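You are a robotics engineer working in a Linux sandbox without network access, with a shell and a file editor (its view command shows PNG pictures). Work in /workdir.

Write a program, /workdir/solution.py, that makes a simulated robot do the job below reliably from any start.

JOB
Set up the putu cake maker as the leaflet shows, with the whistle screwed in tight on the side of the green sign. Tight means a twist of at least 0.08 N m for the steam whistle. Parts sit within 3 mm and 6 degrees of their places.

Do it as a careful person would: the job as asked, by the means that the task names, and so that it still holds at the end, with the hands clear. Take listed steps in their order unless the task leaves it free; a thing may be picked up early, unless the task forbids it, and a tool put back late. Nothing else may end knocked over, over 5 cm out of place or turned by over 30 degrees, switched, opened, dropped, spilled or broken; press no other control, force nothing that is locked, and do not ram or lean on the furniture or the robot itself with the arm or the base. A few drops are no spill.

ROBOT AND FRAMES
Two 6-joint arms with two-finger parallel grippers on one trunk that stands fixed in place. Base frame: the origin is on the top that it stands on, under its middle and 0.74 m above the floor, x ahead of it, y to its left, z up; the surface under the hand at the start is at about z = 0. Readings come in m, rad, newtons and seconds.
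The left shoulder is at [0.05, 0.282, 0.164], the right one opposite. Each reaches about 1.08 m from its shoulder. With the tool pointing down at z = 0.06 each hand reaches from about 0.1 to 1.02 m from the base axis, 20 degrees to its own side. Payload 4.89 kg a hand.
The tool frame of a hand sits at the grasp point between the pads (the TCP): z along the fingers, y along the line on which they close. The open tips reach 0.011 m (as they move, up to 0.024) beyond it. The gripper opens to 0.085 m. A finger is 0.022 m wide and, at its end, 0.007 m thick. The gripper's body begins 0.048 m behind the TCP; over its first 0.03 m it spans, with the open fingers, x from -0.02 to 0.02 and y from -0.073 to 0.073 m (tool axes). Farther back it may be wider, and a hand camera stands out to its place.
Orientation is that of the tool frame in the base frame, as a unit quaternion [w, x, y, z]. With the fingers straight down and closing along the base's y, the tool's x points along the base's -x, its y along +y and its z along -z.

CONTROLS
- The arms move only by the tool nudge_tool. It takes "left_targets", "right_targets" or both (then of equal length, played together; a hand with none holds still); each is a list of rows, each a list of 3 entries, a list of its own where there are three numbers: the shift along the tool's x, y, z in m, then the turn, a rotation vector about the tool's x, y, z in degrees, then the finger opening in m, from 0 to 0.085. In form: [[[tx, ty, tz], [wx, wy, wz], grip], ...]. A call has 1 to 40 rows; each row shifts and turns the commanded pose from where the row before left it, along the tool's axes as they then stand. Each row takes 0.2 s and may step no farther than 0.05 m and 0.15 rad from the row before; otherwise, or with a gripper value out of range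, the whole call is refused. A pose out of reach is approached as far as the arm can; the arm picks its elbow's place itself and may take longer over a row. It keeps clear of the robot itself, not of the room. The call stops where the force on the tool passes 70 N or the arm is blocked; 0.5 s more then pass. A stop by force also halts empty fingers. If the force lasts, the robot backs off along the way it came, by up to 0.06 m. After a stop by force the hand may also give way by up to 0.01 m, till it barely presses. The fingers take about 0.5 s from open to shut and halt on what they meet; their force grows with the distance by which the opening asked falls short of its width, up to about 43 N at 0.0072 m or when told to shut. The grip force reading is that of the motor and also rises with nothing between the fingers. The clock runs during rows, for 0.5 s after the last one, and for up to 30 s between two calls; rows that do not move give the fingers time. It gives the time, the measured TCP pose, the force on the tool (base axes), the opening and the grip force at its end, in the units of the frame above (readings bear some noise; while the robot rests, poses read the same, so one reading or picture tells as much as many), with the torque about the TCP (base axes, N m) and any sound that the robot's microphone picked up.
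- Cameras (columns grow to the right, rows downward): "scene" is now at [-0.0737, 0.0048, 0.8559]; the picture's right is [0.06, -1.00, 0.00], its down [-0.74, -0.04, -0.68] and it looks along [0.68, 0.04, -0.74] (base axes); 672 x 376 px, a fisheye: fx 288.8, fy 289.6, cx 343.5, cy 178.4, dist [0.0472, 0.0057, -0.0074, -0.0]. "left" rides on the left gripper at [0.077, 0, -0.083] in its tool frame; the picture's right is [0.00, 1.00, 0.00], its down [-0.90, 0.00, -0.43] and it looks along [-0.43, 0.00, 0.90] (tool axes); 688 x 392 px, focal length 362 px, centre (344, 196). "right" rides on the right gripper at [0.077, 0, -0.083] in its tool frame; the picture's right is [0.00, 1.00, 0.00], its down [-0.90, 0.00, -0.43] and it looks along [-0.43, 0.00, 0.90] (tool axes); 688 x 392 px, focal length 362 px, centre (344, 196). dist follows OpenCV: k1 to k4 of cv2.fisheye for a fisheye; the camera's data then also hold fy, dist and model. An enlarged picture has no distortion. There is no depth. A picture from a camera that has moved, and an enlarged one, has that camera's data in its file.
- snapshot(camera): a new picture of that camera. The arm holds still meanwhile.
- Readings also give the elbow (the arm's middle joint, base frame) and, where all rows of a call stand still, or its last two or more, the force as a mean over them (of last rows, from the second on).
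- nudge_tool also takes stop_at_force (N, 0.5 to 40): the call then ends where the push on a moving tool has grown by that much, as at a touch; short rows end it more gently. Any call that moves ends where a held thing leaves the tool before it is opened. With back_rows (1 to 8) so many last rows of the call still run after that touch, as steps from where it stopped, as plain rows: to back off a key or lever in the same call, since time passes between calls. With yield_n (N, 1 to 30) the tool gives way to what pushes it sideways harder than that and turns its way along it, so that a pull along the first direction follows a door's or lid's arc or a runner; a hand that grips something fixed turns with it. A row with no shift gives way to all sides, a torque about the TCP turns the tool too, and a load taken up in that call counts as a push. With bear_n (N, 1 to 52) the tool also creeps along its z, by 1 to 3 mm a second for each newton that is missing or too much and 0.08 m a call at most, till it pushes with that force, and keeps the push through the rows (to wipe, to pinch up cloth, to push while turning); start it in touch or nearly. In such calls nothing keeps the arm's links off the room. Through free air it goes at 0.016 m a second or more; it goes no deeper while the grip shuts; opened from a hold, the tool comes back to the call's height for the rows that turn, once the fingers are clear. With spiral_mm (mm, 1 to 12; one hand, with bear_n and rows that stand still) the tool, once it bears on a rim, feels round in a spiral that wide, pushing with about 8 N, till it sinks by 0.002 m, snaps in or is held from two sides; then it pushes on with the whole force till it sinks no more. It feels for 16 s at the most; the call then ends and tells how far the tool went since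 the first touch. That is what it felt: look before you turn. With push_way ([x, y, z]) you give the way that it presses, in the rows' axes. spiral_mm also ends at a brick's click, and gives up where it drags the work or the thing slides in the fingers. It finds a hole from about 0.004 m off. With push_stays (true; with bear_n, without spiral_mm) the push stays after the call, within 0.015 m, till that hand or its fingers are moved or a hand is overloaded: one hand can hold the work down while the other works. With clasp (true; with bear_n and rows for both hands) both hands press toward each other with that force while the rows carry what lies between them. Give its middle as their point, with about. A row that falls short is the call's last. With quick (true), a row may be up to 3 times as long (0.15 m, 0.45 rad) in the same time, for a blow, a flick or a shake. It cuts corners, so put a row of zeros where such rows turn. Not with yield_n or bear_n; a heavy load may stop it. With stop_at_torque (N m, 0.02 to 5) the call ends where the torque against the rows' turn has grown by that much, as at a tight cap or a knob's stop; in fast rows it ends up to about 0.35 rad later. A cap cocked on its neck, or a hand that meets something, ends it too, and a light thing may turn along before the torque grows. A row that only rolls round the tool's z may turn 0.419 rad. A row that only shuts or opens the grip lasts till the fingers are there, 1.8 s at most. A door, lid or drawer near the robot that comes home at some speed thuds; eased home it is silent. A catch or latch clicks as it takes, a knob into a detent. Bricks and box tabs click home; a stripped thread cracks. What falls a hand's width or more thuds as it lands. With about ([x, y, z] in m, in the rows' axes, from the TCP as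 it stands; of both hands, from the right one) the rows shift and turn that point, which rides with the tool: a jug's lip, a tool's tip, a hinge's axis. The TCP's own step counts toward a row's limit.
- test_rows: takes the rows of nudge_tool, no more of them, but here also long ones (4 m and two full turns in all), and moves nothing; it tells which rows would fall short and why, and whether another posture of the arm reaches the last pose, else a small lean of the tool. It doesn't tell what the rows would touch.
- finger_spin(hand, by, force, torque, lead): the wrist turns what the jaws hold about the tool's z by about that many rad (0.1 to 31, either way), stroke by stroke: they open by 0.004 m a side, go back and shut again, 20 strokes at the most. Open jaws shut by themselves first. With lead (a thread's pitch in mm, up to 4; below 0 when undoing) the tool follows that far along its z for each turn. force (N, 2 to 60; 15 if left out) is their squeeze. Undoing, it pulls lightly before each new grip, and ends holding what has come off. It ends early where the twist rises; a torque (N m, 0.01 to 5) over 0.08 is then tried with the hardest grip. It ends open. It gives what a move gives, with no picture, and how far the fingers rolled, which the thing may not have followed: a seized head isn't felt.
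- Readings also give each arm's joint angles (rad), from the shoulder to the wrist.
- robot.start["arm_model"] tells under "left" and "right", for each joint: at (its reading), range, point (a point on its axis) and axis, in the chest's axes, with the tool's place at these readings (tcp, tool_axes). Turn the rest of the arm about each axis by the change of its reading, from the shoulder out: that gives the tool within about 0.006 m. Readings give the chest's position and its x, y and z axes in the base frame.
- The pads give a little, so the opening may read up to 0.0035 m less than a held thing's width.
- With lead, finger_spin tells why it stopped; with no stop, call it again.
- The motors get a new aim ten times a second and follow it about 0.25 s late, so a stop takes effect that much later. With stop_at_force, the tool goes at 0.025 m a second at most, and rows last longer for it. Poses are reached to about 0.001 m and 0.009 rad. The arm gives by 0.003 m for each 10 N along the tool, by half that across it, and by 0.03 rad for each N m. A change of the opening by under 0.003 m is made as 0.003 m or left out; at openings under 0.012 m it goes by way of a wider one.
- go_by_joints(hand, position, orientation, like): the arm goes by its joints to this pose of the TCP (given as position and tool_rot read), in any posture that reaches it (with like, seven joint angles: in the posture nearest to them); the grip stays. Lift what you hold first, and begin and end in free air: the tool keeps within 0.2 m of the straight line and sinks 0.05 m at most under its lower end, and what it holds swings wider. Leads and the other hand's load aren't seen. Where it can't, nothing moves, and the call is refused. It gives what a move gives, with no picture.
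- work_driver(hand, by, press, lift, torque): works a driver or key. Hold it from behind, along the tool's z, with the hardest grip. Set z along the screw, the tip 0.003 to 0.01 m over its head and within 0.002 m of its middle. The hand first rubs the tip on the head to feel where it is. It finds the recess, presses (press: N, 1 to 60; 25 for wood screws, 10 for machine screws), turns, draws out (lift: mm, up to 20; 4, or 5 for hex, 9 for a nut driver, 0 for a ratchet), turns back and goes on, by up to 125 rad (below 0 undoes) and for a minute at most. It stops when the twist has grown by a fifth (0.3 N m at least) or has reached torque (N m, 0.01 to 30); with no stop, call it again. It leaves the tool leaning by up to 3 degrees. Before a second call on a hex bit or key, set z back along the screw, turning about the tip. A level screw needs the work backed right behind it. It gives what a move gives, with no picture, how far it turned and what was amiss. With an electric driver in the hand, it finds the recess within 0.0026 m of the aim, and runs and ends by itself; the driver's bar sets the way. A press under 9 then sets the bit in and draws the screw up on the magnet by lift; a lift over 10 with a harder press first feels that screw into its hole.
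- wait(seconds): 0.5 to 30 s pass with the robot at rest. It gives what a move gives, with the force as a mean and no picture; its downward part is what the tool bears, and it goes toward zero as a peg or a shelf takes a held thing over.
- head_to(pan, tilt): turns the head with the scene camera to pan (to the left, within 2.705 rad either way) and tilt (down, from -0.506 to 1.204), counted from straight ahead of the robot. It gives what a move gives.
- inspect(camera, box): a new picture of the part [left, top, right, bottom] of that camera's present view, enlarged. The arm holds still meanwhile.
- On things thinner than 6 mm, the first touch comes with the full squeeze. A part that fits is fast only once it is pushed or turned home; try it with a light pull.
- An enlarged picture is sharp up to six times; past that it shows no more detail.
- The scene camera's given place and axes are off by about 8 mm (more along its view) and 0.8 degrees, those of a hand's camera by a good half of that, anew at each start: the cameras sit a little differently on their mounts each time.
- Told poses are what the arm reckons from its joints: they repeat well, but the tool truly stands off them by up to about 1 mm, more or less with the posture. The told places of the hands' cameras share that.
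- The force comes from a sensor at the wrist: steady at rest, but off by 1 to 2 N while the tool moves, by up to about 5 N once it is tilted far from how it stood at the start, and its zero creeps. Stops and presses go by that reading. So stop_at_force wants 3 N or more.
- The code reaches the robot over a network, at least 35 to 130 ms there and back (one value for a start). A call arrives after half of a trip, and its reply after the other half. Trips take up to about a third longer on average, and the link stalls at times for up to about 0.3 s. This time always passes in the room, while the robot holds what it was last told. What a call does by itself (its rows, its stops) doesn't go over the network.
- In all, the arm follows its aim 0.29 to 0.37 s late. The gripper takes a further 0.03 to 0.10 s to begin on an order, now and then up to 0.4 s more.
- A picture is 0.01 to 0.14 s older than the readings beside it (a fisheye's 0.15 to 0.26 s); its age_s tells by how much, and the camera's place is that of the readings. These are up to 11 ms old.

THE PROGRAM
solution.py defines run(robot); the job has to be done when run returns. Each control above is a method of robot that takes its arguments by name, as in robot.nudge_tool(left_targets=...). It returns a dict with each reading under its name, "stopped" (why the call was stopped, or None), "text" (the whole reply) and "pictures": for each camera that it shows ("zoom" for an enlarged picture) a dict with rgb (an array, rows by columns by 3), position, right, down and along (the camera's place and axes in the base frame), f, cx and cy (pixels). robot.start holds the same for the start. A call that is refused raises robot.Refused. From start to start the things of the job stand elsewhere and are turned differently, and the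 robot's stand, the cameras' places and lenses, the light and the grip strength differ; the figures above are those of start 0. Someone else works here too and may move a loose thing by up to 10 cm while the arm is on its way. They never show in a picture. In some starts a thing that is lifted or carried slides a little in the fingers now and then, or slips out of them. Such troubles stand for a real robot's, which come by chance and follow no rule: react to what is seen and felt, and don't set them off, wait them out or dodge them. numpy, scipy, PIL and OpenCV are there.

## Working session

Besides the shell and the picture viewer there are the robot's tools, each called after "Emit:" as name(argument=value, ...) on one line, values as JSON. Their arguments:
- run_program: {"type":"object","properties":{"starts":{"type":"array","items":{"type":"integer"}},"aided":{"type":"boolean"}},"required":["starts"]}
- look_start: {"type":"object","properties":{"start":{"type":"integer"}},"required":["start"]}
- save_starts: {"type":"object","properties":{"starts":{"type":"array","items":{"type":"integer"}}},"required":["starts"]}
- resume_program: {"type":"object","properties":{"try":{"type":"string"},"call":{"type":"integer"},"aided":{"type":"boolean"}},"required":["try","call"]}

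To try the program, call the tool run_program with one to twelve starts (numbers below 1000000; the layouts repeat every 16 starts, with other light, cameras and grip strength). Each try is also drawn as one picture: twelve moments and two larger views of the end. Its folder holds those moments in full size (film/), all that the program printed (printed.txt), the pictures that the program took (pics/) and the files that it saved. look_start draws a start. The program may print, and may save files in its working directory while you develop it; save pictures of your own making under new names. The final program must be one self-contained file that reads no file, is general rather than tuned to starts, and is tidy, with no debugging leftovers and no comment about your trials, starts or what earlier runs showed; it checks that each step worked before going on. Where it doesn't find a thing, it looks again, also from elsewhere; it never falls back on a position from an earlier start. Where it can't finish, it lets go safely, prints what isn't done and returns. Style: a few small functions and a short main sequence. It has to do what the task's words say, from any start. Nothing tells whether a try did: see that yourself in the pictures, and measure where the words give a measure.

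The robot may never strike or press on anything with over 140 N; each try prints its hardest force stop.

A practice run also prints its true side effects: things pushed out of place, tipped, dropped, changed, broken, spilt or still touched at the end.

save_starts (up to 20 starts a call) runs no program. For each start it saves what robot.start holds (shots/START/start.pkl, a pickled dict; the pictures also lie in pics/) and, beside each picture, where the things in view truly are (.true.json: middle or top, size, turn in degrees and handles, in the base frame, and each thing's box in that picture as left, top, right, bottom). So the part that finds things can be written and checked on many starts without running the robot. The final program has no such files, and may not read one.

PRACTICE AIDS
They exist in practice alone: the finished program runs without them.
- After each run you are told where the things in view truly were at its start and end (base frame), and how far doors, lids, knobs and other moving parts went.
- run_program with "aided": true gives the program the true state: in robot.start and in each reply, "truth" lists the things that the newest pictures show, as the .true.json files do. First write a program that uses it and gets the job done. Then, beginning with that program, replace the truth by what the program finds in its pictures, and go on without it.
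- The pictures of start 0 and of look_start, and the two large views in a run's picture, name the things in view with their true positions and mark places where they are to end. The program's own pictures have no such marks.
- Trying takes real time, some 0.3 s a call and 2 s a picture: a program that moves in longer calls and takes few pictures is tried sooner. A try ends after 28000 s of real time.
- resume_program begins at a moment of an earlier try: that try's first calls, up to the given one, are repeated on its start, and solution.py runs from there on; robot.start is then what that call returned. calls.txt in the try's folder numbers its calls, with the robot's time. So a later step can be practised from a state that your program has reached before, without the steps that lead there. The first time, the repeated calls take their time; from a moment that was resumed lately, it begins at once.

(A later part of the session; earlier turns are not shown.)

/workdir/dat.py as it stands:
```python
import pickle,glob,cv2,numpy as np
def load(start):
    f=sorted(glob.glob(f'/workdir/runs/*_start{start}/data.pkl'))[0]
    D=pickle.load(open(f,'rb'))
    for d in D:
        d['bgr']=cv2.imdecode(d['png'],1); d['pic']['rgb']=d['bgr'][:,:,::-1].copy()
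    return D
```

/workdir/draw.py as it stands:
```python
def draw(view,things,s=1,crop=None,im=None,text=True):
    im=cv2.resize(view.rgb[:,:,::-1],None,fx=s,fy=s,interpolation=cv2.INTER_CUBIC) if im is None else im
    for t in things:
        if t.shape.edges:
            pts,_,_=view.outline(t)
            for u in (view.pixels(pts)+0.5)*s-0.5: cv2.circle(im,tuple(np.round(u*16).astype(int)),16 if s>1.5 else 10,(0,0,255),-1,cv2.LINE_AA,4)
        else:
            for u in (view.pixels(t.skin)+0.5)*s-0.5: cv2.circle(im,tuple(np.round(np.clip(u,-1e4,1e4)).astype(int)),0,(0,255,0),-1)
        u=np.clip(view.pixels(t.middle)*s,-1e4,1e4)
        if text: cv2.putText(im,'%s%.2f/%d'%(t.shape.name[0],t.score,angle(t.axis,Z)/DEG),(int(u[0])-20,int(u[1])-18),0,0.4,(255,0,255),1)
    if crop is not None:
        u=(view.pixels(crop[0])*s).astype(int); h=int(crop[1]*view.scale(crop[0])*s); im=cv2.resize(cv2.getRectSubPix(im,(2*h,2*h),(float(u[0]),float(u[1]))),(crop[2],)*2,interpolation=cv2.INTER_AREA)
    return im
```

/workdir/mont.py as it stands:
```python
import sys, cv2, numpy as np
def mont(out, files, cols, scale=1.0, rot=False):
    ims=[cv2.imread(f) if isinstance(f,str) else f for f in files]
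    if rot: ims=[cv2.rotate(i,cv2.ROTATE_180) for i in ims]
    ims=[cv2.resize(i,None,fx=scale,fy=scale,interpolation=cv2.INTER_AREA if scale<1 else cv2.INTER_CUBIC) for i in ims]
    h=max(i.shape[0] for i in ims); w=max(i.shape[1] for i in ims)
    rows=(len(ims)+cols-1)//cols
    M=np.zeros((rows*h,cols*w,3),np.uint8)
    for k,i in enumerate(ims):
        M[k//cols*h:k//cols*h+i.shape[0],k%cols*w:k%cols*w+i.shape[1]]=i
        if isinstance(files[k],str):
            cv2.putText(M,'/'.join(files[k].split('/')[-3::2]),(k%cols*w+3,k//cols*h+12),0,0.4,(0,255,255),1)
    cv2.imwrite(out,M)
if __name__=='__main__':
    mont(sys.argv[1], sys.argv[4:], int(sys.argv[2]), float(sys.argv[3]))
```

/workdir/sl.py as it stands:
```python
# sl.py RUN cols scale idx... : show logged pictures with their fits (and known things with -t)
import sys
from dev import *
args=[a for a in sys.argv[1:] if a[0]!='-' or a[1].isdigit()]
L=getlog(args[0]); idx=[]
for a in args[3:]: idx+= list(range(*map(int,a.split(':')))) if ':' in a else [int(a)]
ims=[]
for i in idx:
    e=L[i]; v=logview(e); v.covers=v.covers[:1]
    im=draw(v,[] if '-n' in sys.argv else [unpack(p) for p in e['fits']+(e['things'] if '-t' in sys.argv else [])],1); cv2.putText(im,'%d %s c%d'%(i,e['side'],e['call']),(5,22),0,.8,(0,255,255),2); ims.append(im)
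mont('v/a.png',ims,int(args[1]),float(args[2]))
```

```bash
cd /workdir && awk -F' ' '{print}' runs/022_start6/log.txt | sed -n '/fill lid/,$p' | cut -c1-220 | sed -n '48,175p'
```

```text
c132 t295 p41 recheck True maker [ 276.1 -177.3   75.6] tilt 0 yaw -90.0 score 0.61 moved [ 0.5  0.3 -0.3] 0.3 deg err [ 1.  -0.3 -0.9] (true tilt 0)
c132 t295 p41 load nozzle [ 275.1 -134.   144.1] tilt 0 yaw 59.9 score 0.56 slid [ 0.4  0.6 -0.2] 0.6 deg err [ 1.1 -0.  -0.9] (true tilt 0)
c135 t303 p41    feel went [ -0.1   0.  -17.7] short of goal [0.6 0.5 5.3] [-0.2 -0.1  0.1]
c137 t306 p41 put nozzle  [-44.  -0. -14.] [0.5 0.3 0.3]
c138 t306 p42 recheck True maker [ 275.8 -177.1   75.5] tilt 0 yaw -89.8 score 0.64 moved [-0.2  0.3 -0.1] 0.1 deg err [ 0.8 -0.  -1. ] (true tilt 0)
c138 t306 p42 recheck True nozzle [ 276.5 -132.8   94.7] tilt 0 yaw 59.9 score 0.58 moved [-0.2  0.3 -0.7] 0.7 deg err [ 0.5  0.2 -1.3] (true tilt 0)
c138 t306 p42 sits True [ 0.7  0.3 -0.2] 0.5 deg
c138 t306 p42 ======== fill nozzle
c141 t311 p43 recheck True nozzle [469.9 -72.6  31.1] tilt 0 yaw -0.0 score 0.72 moved [0.1 0.5 0.6] 0.2 deg err [ 0.9 -0.6 -0.9] (true tilt 0)
c143 t315 p43 reached right lean 1 grasp [-0.   0.  44.7] slant 0 w 0.045
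c145 t319 p43 took nozzle grip 44.8 -> 44.8
c148 t322 p44 recheck True maker [ 275.9 -177.7   76.2] tilt 0 yaw -90.2 score 0.66 moved [ 0.1 -0.7  0.7] 0.4 deg err [ 0.9 -0.7 -0.3] (true tilt 0)
c148 t322 p44 load nozzle [ 276.7 -221.4  144.6] tilt 0 yaw -44.6 score 0.68 slid [-0.2  0.4 -0.2] 0.4 deg err [ 0.7 -1.4 -0.4] (true tilt 1)
c151 t328 p44    feel went [ 0.4 -0.4 -7.2] short of goal [ 0.4  0.  16. ] [-0.7 -1.  -1.1]
c152 t335 p44    nudge_tool stopped: stopped in row 1 (right hand): it sank and bears again, or is held from two sides; the commanded pose is now the measured one [0.0, -0.1, 0.5] [0.12, 0.0, 0.0]
c152 t335 p44    wiggle went [ -1.5  -1.5 -11.6] short of goal right joints allow a turn about the tool's z of: [1.92, -4.014] the right tool went since the first touch: [-0.0019, -0.0018, 0.0001] stopped in row 1 (right
c154 t338 p44 put nozzle  [ 44.   0. -14.] [-0.5 -1.5 -0.6]
c155 t338 p45 recheck True maker [ 275.7 -179.    76.2] tilt 0 yaw -90.2 score 0.69 moved [-0.2 -1.3  0. ] 0.1 deg err [ 0.7  0.  -0.3] (true tilt 0)
c155 t338 p45 recheck True nozzle [ 275.6 -224.    94.4] tilt 1 yaw -45.0 score 0.65 moved [ 0.3 -0.9 -0.6] 1.0 deg err [ 1.6 -1.  -1.6] (true tilt 0)
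c155 t338 p45 sits True [ 0.  -0.9 -1.3] 0.8 deg
c155 t338 p45 ======== fill nozzle
c158 t350 p46 recheck True nozzle [311.4  92.6  31. ] tilt 0 yaw -0.0 score 0.74 moved [ 0.7 -0.4  1.1] 0.8 deg err [ 1.4 -0.4 -1. ] (true tilt 0)
c160 t354 p46 reached right lean 0 grasp [-0.   0.  44.7] slant 0 w 0.045
c162 t357 p46 took nozzle grip 44.5 -> 44.5
c165 t362 p47 recheck True maker [ 275.6 -178.7   76.3] tilt 0 yaw -90.2 score 0.55 moved [-0.1  0.2  0. ] 0.4 deg err [ 0.6  0.2 -0.2] (true tilt 0)
c165 t362 p47 load nozzle [ 275.7 -285.8  143.8] tilt 0 yaw 59.8 score 0.57 slid [ 0.1 -0.8 -0.2] 0.4 deg err [ 0.7  0.2 -0.2] (true tilt 0)
c168 t370 p47    feel went [  0.3   0.5 -18.3] short of goal [0.7 0.2 5.4] [-0.2 -0.3 -0.2]
c170 t373 p47 put nozzle  [106.   0. -14.] [0.6 0.2 0.4]
c171 t373 p48 recheck True maker [ 275.4 -178.8   76.3] tilt 1 yaw -90.6 score 0.54 moved [-0.2 -0.1 -0. ] 0.4 deg err [ 0.4  0.1 -0.2] (true tilt 0)
c171 t373 p48 recheck True nozzle [ 276.  -284.4   94.8] tilt 0 yaw 59.8 score 0.57 moved [ 0.2  0.2 -0.6] 0.3 deg err [ 1.   0.6 -1.2] (true tilt 0)
c171 t373 p48 sits True [ 1.6  0.6 -0.1] 0.2 deg
c171 t373 p48 ======== fill strainer
c176 t383 p49 recheck True strainer [417.6  96.2  21.5] tilt 0 yaw -0.0 score 0.65 moved [-0.8  0.4  0.5] 0.5 deg err [ 0.6  0.2 -1.5] (true tilt 0)
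c178 t386 p49 reached left lean 0 grasp [-0.   0.  29.4] slant 0 w 0.027
c180 t390 p49 took strainer grip 26.9 -> 26.9
c183 t393 p50 recheck True maker [ 275.  -177.8   75. ] tilt 0 yaw -90.1 score 0.57 moved [-0.3  1.1 -1.3] 0.8 deg err [ 0.1  1.2 -1.5] (true tilt 0)
c183 t393 p50 load strainer [276.3 -73.7 162.2] tilt 1 yaw -0.5 score 0.55 slid [-0.4 -0.1  0.1] 0.5 deg err [ 1.3  0.3 -1.8] (true tilt 1)
c186 t399 p50    feel went [-0.8  0.4 -8.4] short of goal [-0.1  0.5 11.6] [0.2 0.5 1.4]
c188 t402 p50 put strainer  [-106.    0.   14.] [-0.2  0.5  6.6]
c189 t402 p51 recheck True maker [ 275.5 -178.1   74.9] tilt 0 yaw -90.1 score 0.58 moved [ 0.5 -0.2 -0. ] 0.1 deg err [ 0.6  1.  -1.6] (true tilt 0)
c189 t402 p51 identify [280. -71. 109.] -> strainer [276.2 -71.7 113.7] tilt 1 yaw 0.0 score 0.50 err [ 0.2  0.3 -1.3] (true tilt 0)
c189 t402 p51 recheck True strainer [276.2 -71.7 113.7] tilt 1 yaw 0.1 score 0.50 moved [ 1.  -0.2 -6.5] 1.4 deg err [ 0.2  0.3 -1.3] (true tilt 0)
c189 t402 p51 sits True [0.3 0.3 0.2] 1.4 deg
c189 t402 p51 ======== fill strainer
c194 t415 p52 recheck True strainer [191.5 178.2  22.4] tilt 0 yaw 0.0 score 0.63 moved [ 2.4 -1.4  0.3] 0.9 deg err [ 1.5  0.2 -0.6] (true tilt 0)
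c196 t419 p52 reached right lean 0 grasp [-0.  -0.  29.4] slant 0 w 0.027
c198 t422 p52    nudge_tool stopped: stopped in row 5 (right hand): the held thing left the tool; the commanded pose is now the measured one [-0.3, -0.5, -0.8] [0.07, -0.04, 0.0]
c198 t422 p52 take raised the right arm was stopped: stopped in row 5 (right hand): the held thing left the tool; the commanded pose is now the measured one
c198 t422 p52 fill raised the right arm was stopped: stopped in row 5 (right hand): the held thing left the tool; the commanded pose is now the measured one
c198 t422 p52 ## Mishap: the right arm was stopped: stopped in row 5 (right hand): the held thing left the tool; the commanded pose is now the measured one.
c209 t435 p55 identify [190. 178.  13.] -> strainer [189.5 178.2  24. ] tilt 0 yaw 0.0 score 0.63 err [-0.5  1.2  1. ] (true tilt 0)
c210 t435 p56 identify [216.  36.  13.] -> strainer [254.5  36.9  33.6] tilt 73 yaw -89.9 score 0.36 err [-21.5 108.9 -81.4] (true tilt 0)
c211 t435 p57 identify [274.  35.  13.] -> strainer [304.1  35.   34.4] tilt 74 yaw -90.0 score 0.37 err [ 28.1 107.  -80.6] (true tilt 0)
c211 t435 p57 scanned [191. 177.   0.] mmmmssss
c211 t435 p57 ======== fill strainer
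c216 t450 p58 recheck True strainer [191.5 177.2  22.5] tilt 0 yaw -0.0 score 0.64 moved [ 2.  -1.  -1.6] 0.5 deg err [ 1.5  0.2 -0.5] (true tilt 0)
c218 t454 p58 reached right lean 0 grasp [-0.  -0.  29.4] slant 0 w 0.027
c220 t457 p58 took strainer grip 26.9 -> 26.9
c223 t461 p59 recheck True maker [ 275.5 -179.2   76.2] tilt 0 yaw -90.3 score 0.51 moved [-0.1 -1.2  1.3] 0.5 deg err [ 0.5 -0.2 -0.3] (true tilt 0)
c223 t461 p59 load strainer [ 275.3 -134.5  159.1] tilt 1 yaw -15.2 score 0.57 slid [-0.3  0.1  0. ] 0.6 deg err [ 1.3 -0.5 -0.9] (true tilt 0)
c226 t467 p59    feel went [ 0.5  0.4 -8.4] short of goal [ 0.2  0.7 10.8] [-0.8  0.   0.5]
c228 t470 p59 put strainer  [-44.   0.  14.] [0.2 0.6 5.8]
c229 t470 p60 recheck True maker [ 275.3 -178.8   76.6] tilt 0 yaw -90.5 score 0.53 moved [-0.1  0.5  0.4] 0.3 deg err [0.4 0.2 0.1] (true tilt 0)
c229 t470 p60 identify [ 280. -135.  110.] -> strainer [ 267.5 -134.2  127.3] tilt 179 yaw 180.0 score 0.51 err [-7.5  0.8 12.3] (true tilt 0)
c229 t470 p60 recheck True strainer [ 267.5 -134.2  127.3] tilt 179 yaw 180.0 score 0.51 moved [-8.6  0.5 28.3] 179.3 deg err [-7.5  0.8 12.3] (true tilt 0)
c229 t470 p60 sits False [-8.3  0.6 11.7] 179.1 deg
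c229 t470 p60 fill raised the strainer doesn't sit
c229 t470 p60 ## Mishap: the strainer doesn't sit.
c231 t475 p60 ======== fill strainer
c234 t489 p61 identify [ 260. -132.  116.] -> strainer [ 288.2 -138.1  126.7] tilt 177 yaw -180.0 score 0.43 err [13.2 -3.1 11.7] (true tilt 0)
c234 t489 p61 recheck True strainer [ 288.2 -138.1  126.7] tilt 177 yaw -180.0 score 0.43 moved [21.3 -4.1 -0.6] 3.2 deg err [13.2 -3.1 11.7] (true tilt 0)
c239 t507 p62 identify [ 269. -205.  115.] -> strainer [ 284.  -120.3  127.4] tilt 9 yaw -0.7 score 0.21 err [ 9.  14.7 12.4] (true tilt 0)
c239 t507 p62 recheck True strainer [ 297.2 -151.5  128.2] tilt 174 yaw 179.8 score 0.41 moved [  8.5 -14.4   1.4] 5.5 deg err [ 22.2 -16.5  13.2] (true tilt 0)
c244 t524 p63 identify [ 319. -189.  116.] -> strainer [ 262.1 -112.3  133.8] tilt 41 yaw -67.4 score 0.25 err [-12.9  22.7  18.8] (true tilt 0)
c244 t524 p63 recheck False strainer [ 297.2 -151.5  128.2] tilt 174 yaw 179.8 score 0.41 moved [0. 0. 0.] 0.0 deg err [ 22.2 -16.5  13.2] (true tilt 0)
c244 t524 p63 reach_for raised the strainer is no longer where it was
c244 t524 p63 take raised the strainer is no longer where it was
c244 t524 p63 fill raised the strainer is no longer where it was
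c244 t524 p63 ## Mishap: the strainer is no longer where it was.
c246 t529 p63 ======== fill strainer
c249 t540 p64 identify [ 319. -189.  116.] -> strainer [ 267.7 -116.9  131.8] tilt 41 yaw -67.8 score 0.24 err [-7.3 18.1 16.8] (true tilt 0)
c249 t540 p64 recheck False strainer [ 297.2 -151.5  128.2] tilt 174 yaw 179.8 score 0.41 moved [0. 0. 0.] 0.0 deg err [ 22.2 -16.5  13.2] (true tilt 0)
c249 t540 p64 reach_for raised the strainer is no longer where it was
c249 t540 p64 take raised the strainer is no longer where it was
c249 t540 p64 fill raised the strainer is no longer where it was
c249 t540 p64 ## Mishap: the strainer is no longer where it was.
c251 t544 p64 ======== fill strainer
c254 t554 p65 identify [ 319. -189.  116.] -> strainer [ 265.5 -111.6  134.4] tilt 39 yaw -67.6 score 0.21 err [-9.5 23.4 19.4] (true tilt 0)
c254 t554 p65 recheck False strainer [ 297.2 -151.5  128.2] tilt 174 yaw 179.8 score 0.41 moved [0. 0. 0.] 0.0 deg err [ 22.2 -16.5  13.2] (true tilt 0)
c254 t554 p65 reach_for raised the strainer is no longer where it was
c254 t554 p65 take raised the strainer is no longer where it was
c254 t554 p65 fill raised the strainer is no longer where it was
c254 t554 p65 ## Mishap: the strainer is no longer where it was.
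c256 t558 p65 ======== fill strainer
c259 t572 p66 identify [ 295. -158.  116.] -> strainer [ 277.3 -130.4  126.5] tilt 3 yaw 0.0 score 0.39 err [ 2.3  4.6 11.5] (true tilt 0)
c259 t572 p66 recheck True strainer [ 277.3 -130.4  126.5] tilt 3 yaw 0.0 score 0.39 moved [-20.4  22.5 -23.6] 177.7 deg err [ 2.3  4.6 11.5] (true tilt 0)
c262 t596 p67 identify [ 274. -126.  115.] -> strainer [ 275.1 -134.9  113.9] tilt 0 yaw -0.0 score 0.59 err [ 0.1  0.1 -1.1] (true tilt 0)
c262 t596 p67 recheck True strainer [ 275.1 -134.9  113.9] tilt 0 yaw -0.0 score 0.59 moved [ -1.7  -4.5 -12.6] 2.7 deg err [ 0.1  0.1 -1.1] (true tilt 0)
c265 t612 p68 recheck True strainer [ 275.9 -135.5  114.8] tilt 0 yaw -0.0 score 0.60 moved [ 0.8 -0.7  0.9] 0.6 deg err [ 0.9 -0.5 -0.2] (true tilt 0)
c267 t616 p68 reached right lean 30 grasp [-4.   6.9 14.9] slant 30 w 0.037
c270 t621 p68 take raised the fingers missed the strainer
c270 t621 p68 fill raised the fingers missed the strainer
c270 t621 p68 ## Mishap: the fingers missed the strainer.
c272 t624 p68 ======== fill strainer
c277 t633 p69 recheck True maker [ 274.5 -177.4   76. ] tilt 0 yaw -90.4 score 0.56 moved [-0.8  1.3 -0.7] 0.3 deg err [-0.4  1.5 -0.5] (true tilt 0)
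c277 t633 p69 recheck True strainer [ 274.1 -133.7  114.9] tilt 2 yaw 0.0 score 0.55 moved [-2.2  2.1  0.1] 2.6 deg err [-0.9  1.3 -0.1] (true tilt 0)
c277 t633 p69 sits True [-0.9 -0.1 -0.3] 2.0 deg
c277 t633 p69 ======== fill strainer
c280 t640 p70 recheck True strainer [334.3 205.4  21.6] tilt 0 yaw -0.0 score 0.65 moved [ 0.6 -1.  -1.2] 0.3 deg err [ 0.3  0.4 -1.4] (true tilt 0)
c282 t644 p70 reached left lean 0 grasp [-0.   0.  29.4] slant 0 w 0.027
c284 t647 p70 took strainer grip 26.9 -> 26.9
c286 t649 p70    nudge_tool stopped: stopped in row 7 (left hand): the held thing left the tool; the commanded pose is now the measured one [0.6, 0.1, 0.8] [-0.04, 0.08, 0.02]
c286 t649 p70 put raised the left arm was stopped: stopped in row 7 (left hand): the held thing left the tool; the commanded pose is now the measured one
c286 t649 p70 fill raised the left arm was stopped: stopped in row 7 (left hand): the held thing left the tool; the commanded pose is now the measured one
c286 t649 p70 ## Mishap: the left arm was stopped: stopped in row 7 (left hand): the held thing left the tool; the commanded pose is now the measured one.
c295 t657 p73 identify [337.  32.  14.] -> strainer [342.1  35.7  33.9] tilt 80 yaw -90.1 score 0.32 err [ 66.1 107.7 -81.1] (true tilt 0)
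c295 t657 p73 recheck True strainer [342.2  33.5  33.1] tilt 80 yaw -90.4 score 0.39 moved [ 6.2 -2.7 -0.9] 2.5 deg err [ 66.2 105.5 -81.9] (true tilt 0)
c296 t657 p74 identify [331. 199.  13.] -> strainer [332.5 200.1  21.9] tilt 1 yaw -0.0 score 0.60 err [-0.5  1.1 -1.1] (true tilt 0)
c297 t657 p75 identify [456.  38.  13.] -> strainer [417.9  36.2  32.1] tilt 80 yaw -90.0 score 0.39 err [ -49.1 -146.8    9.1] (true tilt 0)
c298 t657 p76 identify [291.  34.  13.] -> mould [256.2  33.4  33.5] tilt 91 yaw 179.8 score 0.26 err [-75.8 419.4  -8.5] (true tilt 0)
c299 t657 p77 identify [379.  35.  13.] -> mould [412.3  32.9  31.5] tilt 90 yaw -179.9 score 0.23 err [ 80.3 418.9 -10.5] (true tilt 0)
c299 t657 p77 scanned [324. 120.   0.] mmmmssss
c299 t657 p77 ======== fill strainer
c302 t672 p78 recheck True strainer [332.9 200.4  21.3] tilt 1 yaw -0.0 score 0.64 moved [ 0.4  0.3 -0.6] 0.2 deg err [-0.1  1.4 -1.7] (true tilt 0)
c304 t676 p78 reached left lean 1 grasp [-0.  -0.  29.4] slant 0 w 0.027
c306 t679 p78 took strainer grip 26.3 -> 26.3
c309 t684 p79 recheck True maker [ 275.1 -177.9   75.3] tilt 0 yaw -89.9 score 0.54 moved [ 0.6 -0.4 -0.7] 0.5 deg err [ 0.2  1.1 -1.2] (true tilt 0)
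c309 t684 p79 load strainer [ 275.3 -221.9  162.6] tilt 0 yaw -45.3 score 0.53 slid [-0.5 -0.2  0.1] 0.3 deg err [ 1.3  0.1 -2.4] (true tilt 1)
```

```bash
cd /workdir && python3 sl.py runs/022_start6 3 0.85 55 56 57 60 61 62 63 66 67 73 75 51 && cat dev.py | head -80
```

```text
Traceback (most recent call last):
  File "/workdir/sl.py", line 5, in <module>
    L=getlog(args[0]); idx=[]
  File "/workdir/dev.py", line 32, in getlog
    def getlog(run): return pickle.load(open(glob.glob(f'/workdir/runs/{run}*/log.pkl')[0],'rb'))
                                             ~~~~~~~~~~~~~~~~~~~~~~~~~~~~~~~~~~~~~~~~~~^^^
IndexError: list index out of range
```

View /workdir/v/a.png

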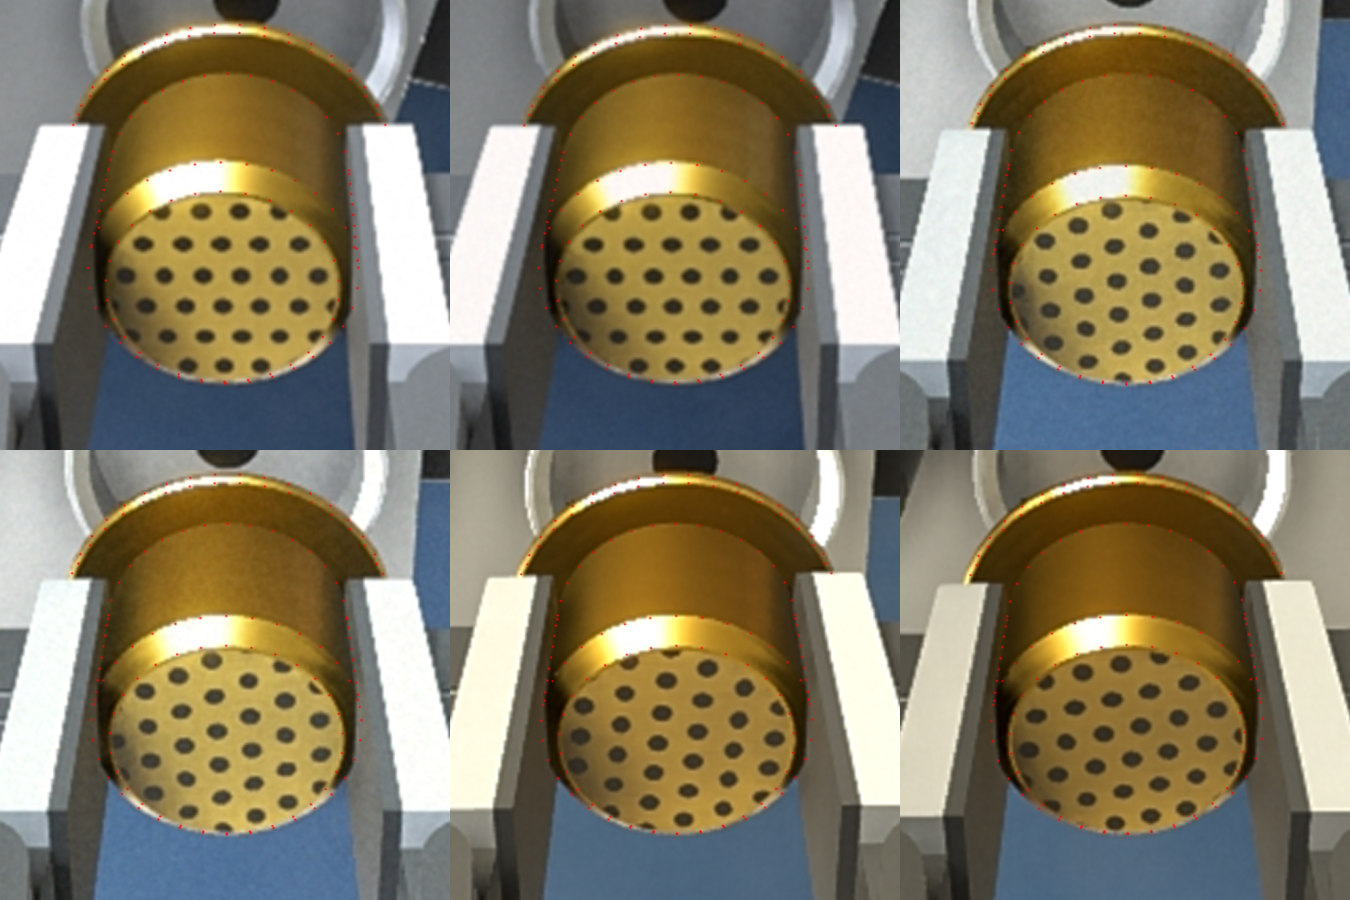

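```bash
cd /workdir && python3 sl.py 022_start6 3 0.85 55 56 57 60 61 62 63 66 67 73 75 51 && cat dev.py | head -80
```

```text
import glob,pickle,time
for _f in sorted(glob.glob('/workdir/src/[a-y]*.py')): exec(compile(open(_f).read(),_f,'exec'))
from dat import load
from mont import mont
exec(open('/workdir/draw.py').read())
MOUNT0=np.eye(4); _a=unit([-0.431,0,0.902]); MOUNT0[:3,:3]=np.c_[Y,np.cross(_a,Y),_a]; MOUNT0[:3,3]=[0.077,0,-0.083]
def told(p): return pose(p['position'],turn_of(np.c_[p['right'],p['down'],p['along']]))
BA=pickle.load(open('/workdir/ba.pkl','rb')); TM=pickle.load(open('/workdir/tm.pkl','rb'))
class Fake:
    Refused=RuntimeError
    def __init__(s,start): s.start=pickle.load(open(f'/workdir/shots/{start}/start.pkl','rb'))
FAKE=Fake(0)
def dview(s,d):
    a=Arm(FAKE,d['side']); a.tool=told(d['pic'])@inverse(TM[s,d['side']]); a.width=d['w']; p=d['pic']
    covers=[Thing(Shape("fingers",a.body(a.tool)[0].shape.solids[:6]),a.tool)]+a.body(a.tool)[1:]
    return View(p['rgb'],a.tool@MOUNT0@BA[s,d['side']],p['f'],(p['cx']-.5,p['cy']-.5),covers)
def truthpose(t):
    if 'lid' in t['name']: return Thing(LID,pose(np.array(t['centre'])-[0,0,0.0045],Z*t['yaw']*DEG))
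    if t['name']=='putu boiler': return Thing(BOILER,pose(np.array(t['centre'])+[0,0,0.0375],Z*t['yaw']*DEG))
    if 'board' in t['name']: return Thing(BOARD,pose(np.array(t['centre'])*[1,1,0],Z*t['yaw']*DEG))
    if 'leaflet' in t['name']: return Thing(LEAFLET,pose(np.array(t['centre'])*[1,1,0],Z*t['yaw']*DEG))
    for s in PARTS:
        if s.name in t['name']: return Thing(s,pose(np.array(t['centre'])-s.middle))
SH={s.name:s for s in (LID,BOILER,BOARD,LEAFLET)+PARTS}
def unpack(p): return Thing(assembled([Seat(SH[n],pl,0,0,None,None) for n,pl in p[3]]) if p[0]=='maker' else SH[p[0]],p[1],p[2])
def logview(e):
    a=Arm(FAKE,e['side']); a.tool=e['tool']; a.width=e['width']; a.load=unpack(e['load']) if e['load'] else None
    o=Arm(FAKE,'left' if e['side']=='right' else 'right'); o.tool,o.width=e['other']
    whole,*rest=a.body(a.tool)
    covers=[Thing(Shape("fingers",whole.shape.solids[:6]),a.tool)]+rest+o.body(o.tool)
    return View(cv2.imdecode(e['png'],1)[:,:,::-1].copy(),e['camera'],e['f'],e['centre'],covers)
def getlog(run): return pickle.load(open(glob.glob(f'/workdir/runs/{run}*/log.pkl')[0],'rb'))
```

View /workdir/v/a.png

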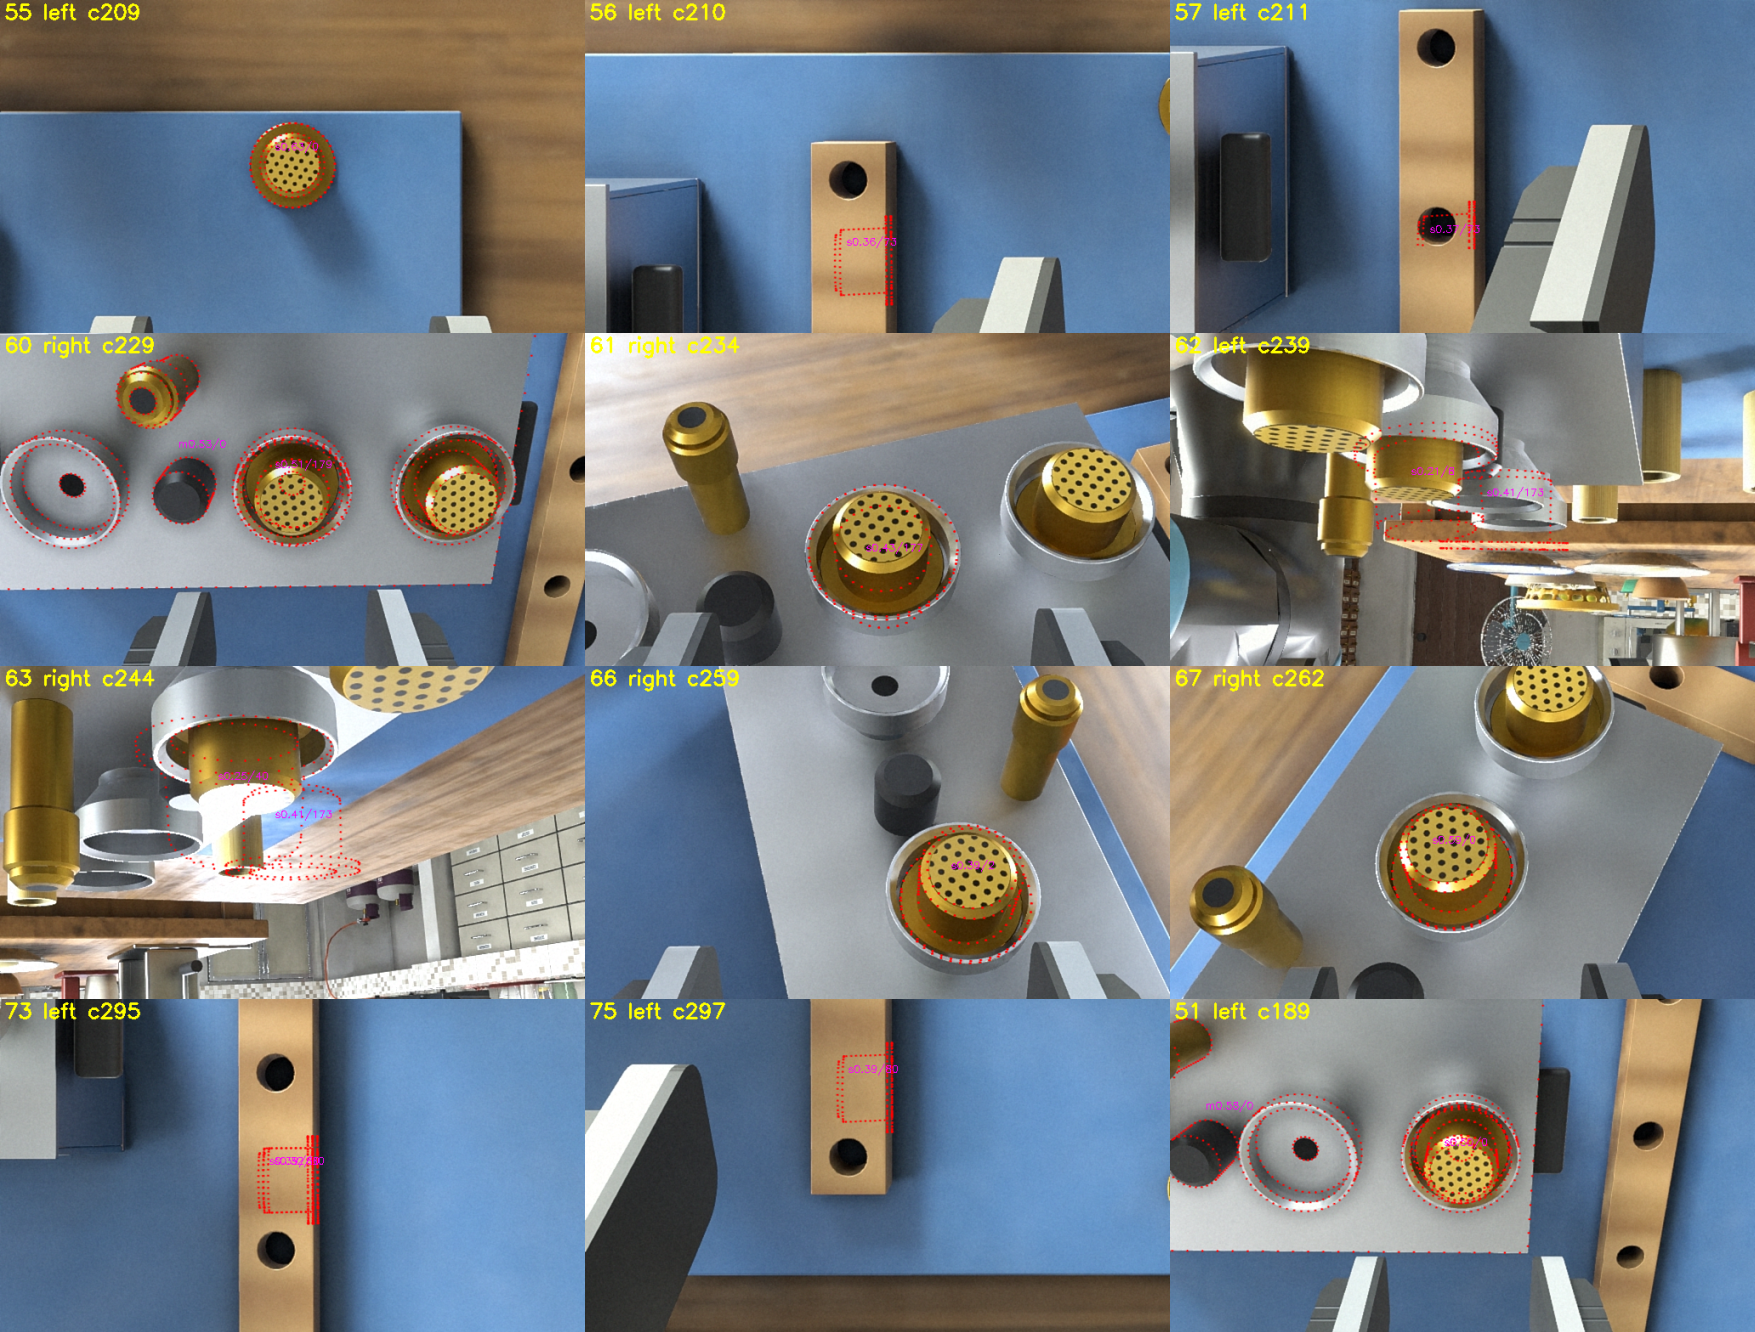

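```bash
cd /workdir && grep -n "fill strainer" runs/022_start0/log.txt | head -3; sed -n '/c240 /,$p' runs/022_start0/log.txt | cut -c1-200 | grep -v "raised" | head -60; python3 sl.py 022_start0 3 0.85 57 58 59 60 61 64 65 73 76
```

```text
115:c173 t364 p44 ======== fill strainer
126:c189 t388 p47 ======== fill strainer
138:c205 t413 p50 ======== fill strainer
```

View /workdir/v/a.png

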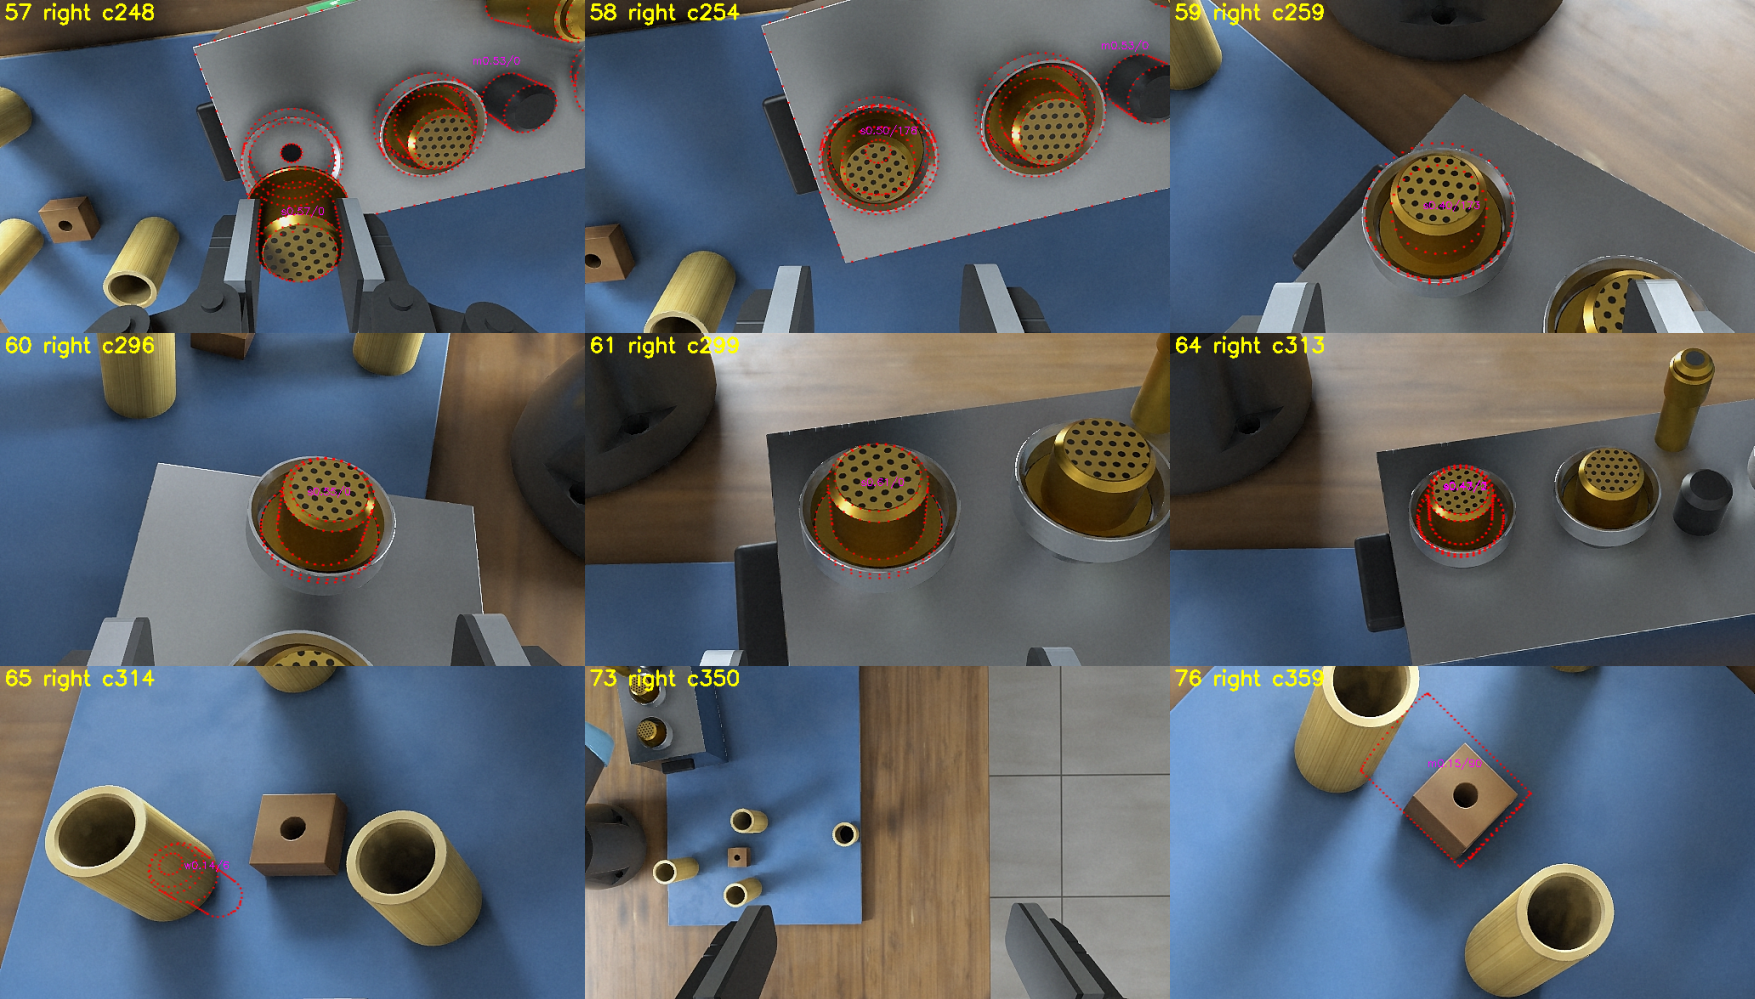

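```bash
cd /workdir && sed -n '138,215p' runs/022_start0/log.txt | cut -c1-190 | grep -v "raised" | head -62
```

```text
c205 t413 p50 ======== fill strainer
c208 t420 p51 recheck True strainer [458.1 247.8  23.1] tilt 0 yaw 0.0 score 0.66 moved [ 1.3 -0.8 -0.5] 0.4 deg err [1.1 0.8 0.1] (true tilt 0)
c210 t424 p51 reached left lean 0 grasp [-0.   0.  29.4] slant 0 w 0.027
c212 t427 p51 took strainer grip 26.9 -> 26.9
c215 t432 p52 recheck True maker [ 212.1 -149.4   75.4] tilt 0 yaw -80.9 score 0.50 moved [-0.9 -0.1  0.4] 0.6 deg err [ 1.1 -0.3 -1.1] (true tilt 0)
c215 t432 p52 load strainer [ 218.9 -192.7  157.8] tilt 1 yaw -5.8 score 0.54 slid [-0.2  0.2  0.8] 0.5 deg err [ 1.9  0.3 -0.2] (true tilt 1)
c218 t438 p52    feel went [-0.2 -0.3 -9.4] short of goal [-0.3 -0.1 10.6] [-0.8  0.5  1.2]
c220 t441 p52 put strainer  [44.  0. 14.] [-0.2 -0.1  5.6]
c221 t441 p53 recheck True maker [ 211.6 -149.2   75.9] tilt 0 yaw -81.0 score 0.50 moved [-0.4  0.1  0.5] 0.4 deg err [ 0.7 -0.2 -0.6] (true tilt 0)
c221 t441 p53 identify [ 223. -193.  109.] -> strainer [ 217.  -192.5  121.1] tilt 2 yaw 0.0 score 0.40 err [-1.  -0.5  6.1] (true tilt 0)
c221 t441 p53 recheck True strainer [ 219.5 -192.3  114.5] tilt 1 yaw -5.8 score 0.46 moved [ 0.9  0.4 -5.7] 0.9 deg err [ 1.5 -0.3 -0.5] (true tilt 0)
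c221 t441 p53 sits True [ 1.   0.4 -0.4] 1.3 deg
c221 t441 p53 ======== fill strainer
c224 t454 p54 recheck True strainer [170.8  80.   18.5] tilt 36 yaw 180.0 score 0.62 moved [ 0.9 -0.6  1. ] 2.3 deg err [ 0.8  0.  -1.5] (true tilt 36)
c226 t458 p54 reached left lean 22 grasp [-4.6 -1.2 28.8] slant 15 w 0.027
c228 t461 p54 took strainer grip 27.2 -> 27.2
c228 t461 p54 put strainer  [106.   0.  14.] None
c231 t468 p55 load strainer [407.8 -49.1  59.6] tilt 14 yaw -45.2 score 0.53 slid [ 1.1  0.6 -1.2] 13.5 deg err [ 1.8 -0.1 -0.4] (true tilt 13)
c234 t473 p55    feel went [-0.2 -0.1 -4.4] short of goal [-0.5 -0.4  4.4] [ 0.  -0.3  0.9]
c236 t476 p55 put strainer REST [-80.  60.  12.] [-0.5 -0.4 -0.6]
c241 t487 p56 recheck True strainer [407.9 -48.5  22.4] tilt 0 yaw -44.5 score 0.67 moved [-0.4  0.7  0.2] 0.4 deg err [ 0.9  0.5 -0.6] (true tilt 0)
c243 t491 p56 reached right lean 0 grasp [-0.  -0.  29.4] slant 0 w 0.027
c245 t494 p56 took strainer grip 26.9 -> 26.9
c248 t497 p57 recheck True maker [ 211.9 -148.6   76.4] tilt 0 yaw -81.4 score 0.53 moved [0.2 0.6 0.5] 0.4 deg err [ 0.9  0.4 -0.1] (true tilt 0)
c248 t497 p57 load strainer [ 228.8 -252.5  159.5] tilt 1 yaw -50.9 score 0.57 slid [0.  0.4 0.4] 0.5 deg err [ 0.8  0.5 -0.5] (true tilt 0)
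c251 t504 p57    feel went [ -0.9  -0.1 -10.9] short of goal [-0.4 -0.7  9.9] [-0.6 -0.2  0.9]
c253 t506 p57 put strainer  [106.   0.  14.] [-0.4 -0.6  4.9]
c254 t506 p58 recheck True maker [ 212.3 -148.9   75.8] tilt 0 yaw -81.6 score 0.53 moved [ 0.5 -0.3 -0.6] 0.3 deg err [ 1.4  0.2 -0.7] (true tilt 0)
c254 t506 p58 identify [ 232. -254.  109.] -> strainer [ 217.5 -253.   128. ] tilt 179 yaw 180.0 score 0.50 err [-8.5  1.  13. ] (true tilt 0)
c254 t506 p58 recheck True strainer [ 217.5 -253.   128. ] tilt 179 yaw 180.0 score 0.50 moved [-10.    0.9  29.5] 178.9 deg err [-8.5  1.  13. ] (true tilt 0)
c254 t506 p58 sits False [-10.3   0.5  12.6] 178.6 deg
c254 t506 p58 ## Mishap: the strainer doesn't sit.
c256 t511 p58 ======== fill strainer
c259 t526 p59 identify [ 212. -258.  117.] -> strainer [ 235.3 -244.4  128.5] tilt 173 yaw 179.8 score 0.40 err [ 9.3  9.6 13.5] (true tilt 0)
c259 t526 p59 recheck True strainer [ 235.3 -244.4  128.5] tilt 173 yaw 179.8 score 0.40 moved [18.9  9.6  0.4] 7.6 deg err [ 9.3  9.6 13.5] (true tilt 0)
c260 t526 p59   test_rows: right hand would fall short: row 28, 29, 30, 31 (row 28: the arm would meet the robot's body; short by 0.003 m and 0.07 rad; no clear posture reaches the last pose
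c261 t526 p59   test_rows: right hand would fall short: row 28, 29, 30, 31 (row 28: the arm would meet the robot's body; short by 0.003 m and 0.07 rad; no clear posture reaches the last pose
c262 t526 p59   test_rows: right hand would fall short: row 30, 31, 33 (row 30: the arm would meet the robot's body; short by 0.003 m and 0.07 rad; no clear posture reaches the last pose fro
c263 t526 p59   test_rows: right hand would fall short: row 36, 37, 38 (row 36: the arm would meet the robot's body; short by 0.003 m and 0.0 rad; no clear posture reaches the last pose from
c264 t526 p59   test_rows: right hand would fall short: row 20, 21 (row 20: the arm would meet the robot's body; short by 0.022 m and 0.0 rad; no clear posture reaches the last pose from her
c265 t526 p59   test_rows: right hand would fall short: row 31, 32, 33, 34 (row 31: the arm would meet the robot's body; short by 0.004 m and 0.087 rad; no clear posture reaches the last pos
c266 t526 p59   test_rows: right hand would fall short: row 31, 32, 33, 34 (row 31: the arm would meet the robot's body; short by 0.004 m and 0.087 rad; no clear posture reaches the last pos
c267 t526 p59   test_rows: right hand would fall short: row 33, 34, 36 (row 33: the arm would meet the robot's body; short by 0.004 m and 0.087 rad; no clear posture reaches the last pose fr
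c268 t526 p59   test_rows: right hand would fall short: row 20, 21 (row 20: the arm would meet the robot's body; short by 0.029 m and 0.0 rad; no clear posture reaches the last pose from her
c269 t526 p59   test_rows: right hand would fall short: row 21, 22 (row 21: the arm would meet the robot's body; short by 0.021 m and 0.0 rad; no clear posture reaches the last pose from her
c270 t526 p59   test_rows: right hand would fall short: row 33, 34 (row 33: the arm would meet the robot's body; short by 0.005 m and 0.035 rad; no clear posture reaches the last pose from h
c271 t526 p59   test_rows: right hand would fall short: row 33, 34 (row 33: the arm would meet the robot's body; short by 0.005 m and 0.035 rad; no clear posture reaches the last pose from h
c272 t526 p59   test_rows: right hand would fall short: row 34, 36 (row 34: the arm would meet the robot's body; short by 0.008 m and 0.07 rad; no clear posture reaches the last pose from he
c273 t526 p59   test_rows: right hand would fall short: row 20, 21 (row 20: the arm would meet the robot's body; short by 0.029 m and 0.0 rad; no clear posture reaches the last pose from her
c274 t526 p59   test_rows: right hand would fall short: row 21, 22 (row 21: the arm would meet the robot's body; short by 0.021 m and 0.0 rad; no clear posture reaches the last pose from her
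c274 t526 p59 ## Mishap: the right arm has no clear way.
c276 t536 p59 ======== fill strainer
c277 t536 p59   test_rows: right hand would fall short: row 28, 29, 30, 31 (row 28: the arm would meet the robot's body; short by 0.004 m and 0.087 rad; no clear posture reaches the last pos
c278 t536 p59   test_rows: right hand would fall short: row 28, 29, 30, 31 (row 28: the arm would meet the robot's body; short by 0.004 m and 0.087 rad; no clear posture reaches the last pos
c279 t536 p59   test_rows: right hand would fall short: row 29, 30, 31, 33 (row 29: the arm would meet the robot's body; short by 0.003 m and 0.052 rad; no clear posture reaches the last pos
c280 t536 p59   test_rows: right hand would fall short: row 35, 36, 37 (row 35: the arm would meet the robot's body; short by 0.016 m and 0.0 rad; no clear posture reaches the last pose from
c281 t536 p59   test_rows: right hand would fall short: row 19, 20 (row 19: the arm would meet the robot's body; short by 0.034 m and 0.0 rad; no clear posture reaches the last pose from her
c282 t536 p59   test_rows: right hand would fall short: row 30, 31, 32, 33, 34 (row 30: the arm would meet the robot's body; short by 0.004 m and 0.087 rad; no clear posture reaches the last
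c283 t536 p59   test_rows: right hand would fall short: row 30, 31, 32, 33, 34 (row 30: the arm would meet the robot's body; short by 0.004 m and 0.087 rad; no clear posture reaches the last
c284 t536 p59   test_rows: right hand would fall short: row 32, 33, 34, 36 (row 32: the arm would meet the robot's body; short by 0.004 m and 0.087 rad; no clear posture reaches the last pos
c285 t536 p59   test_rows: right hand would fall short: row 20, 21 (row 20: the arm would meet the robot's body; short by 0.042 m and 0.0 rad; no clear posture reaches the last pose from her
c286 t536 p59   test_rows: right hand would fall short: row 21, 22 (row 21: the arm would meet the robot's body; short by 0.034 m and 0.0 rad; no clear posture reaches the last pose from her
```

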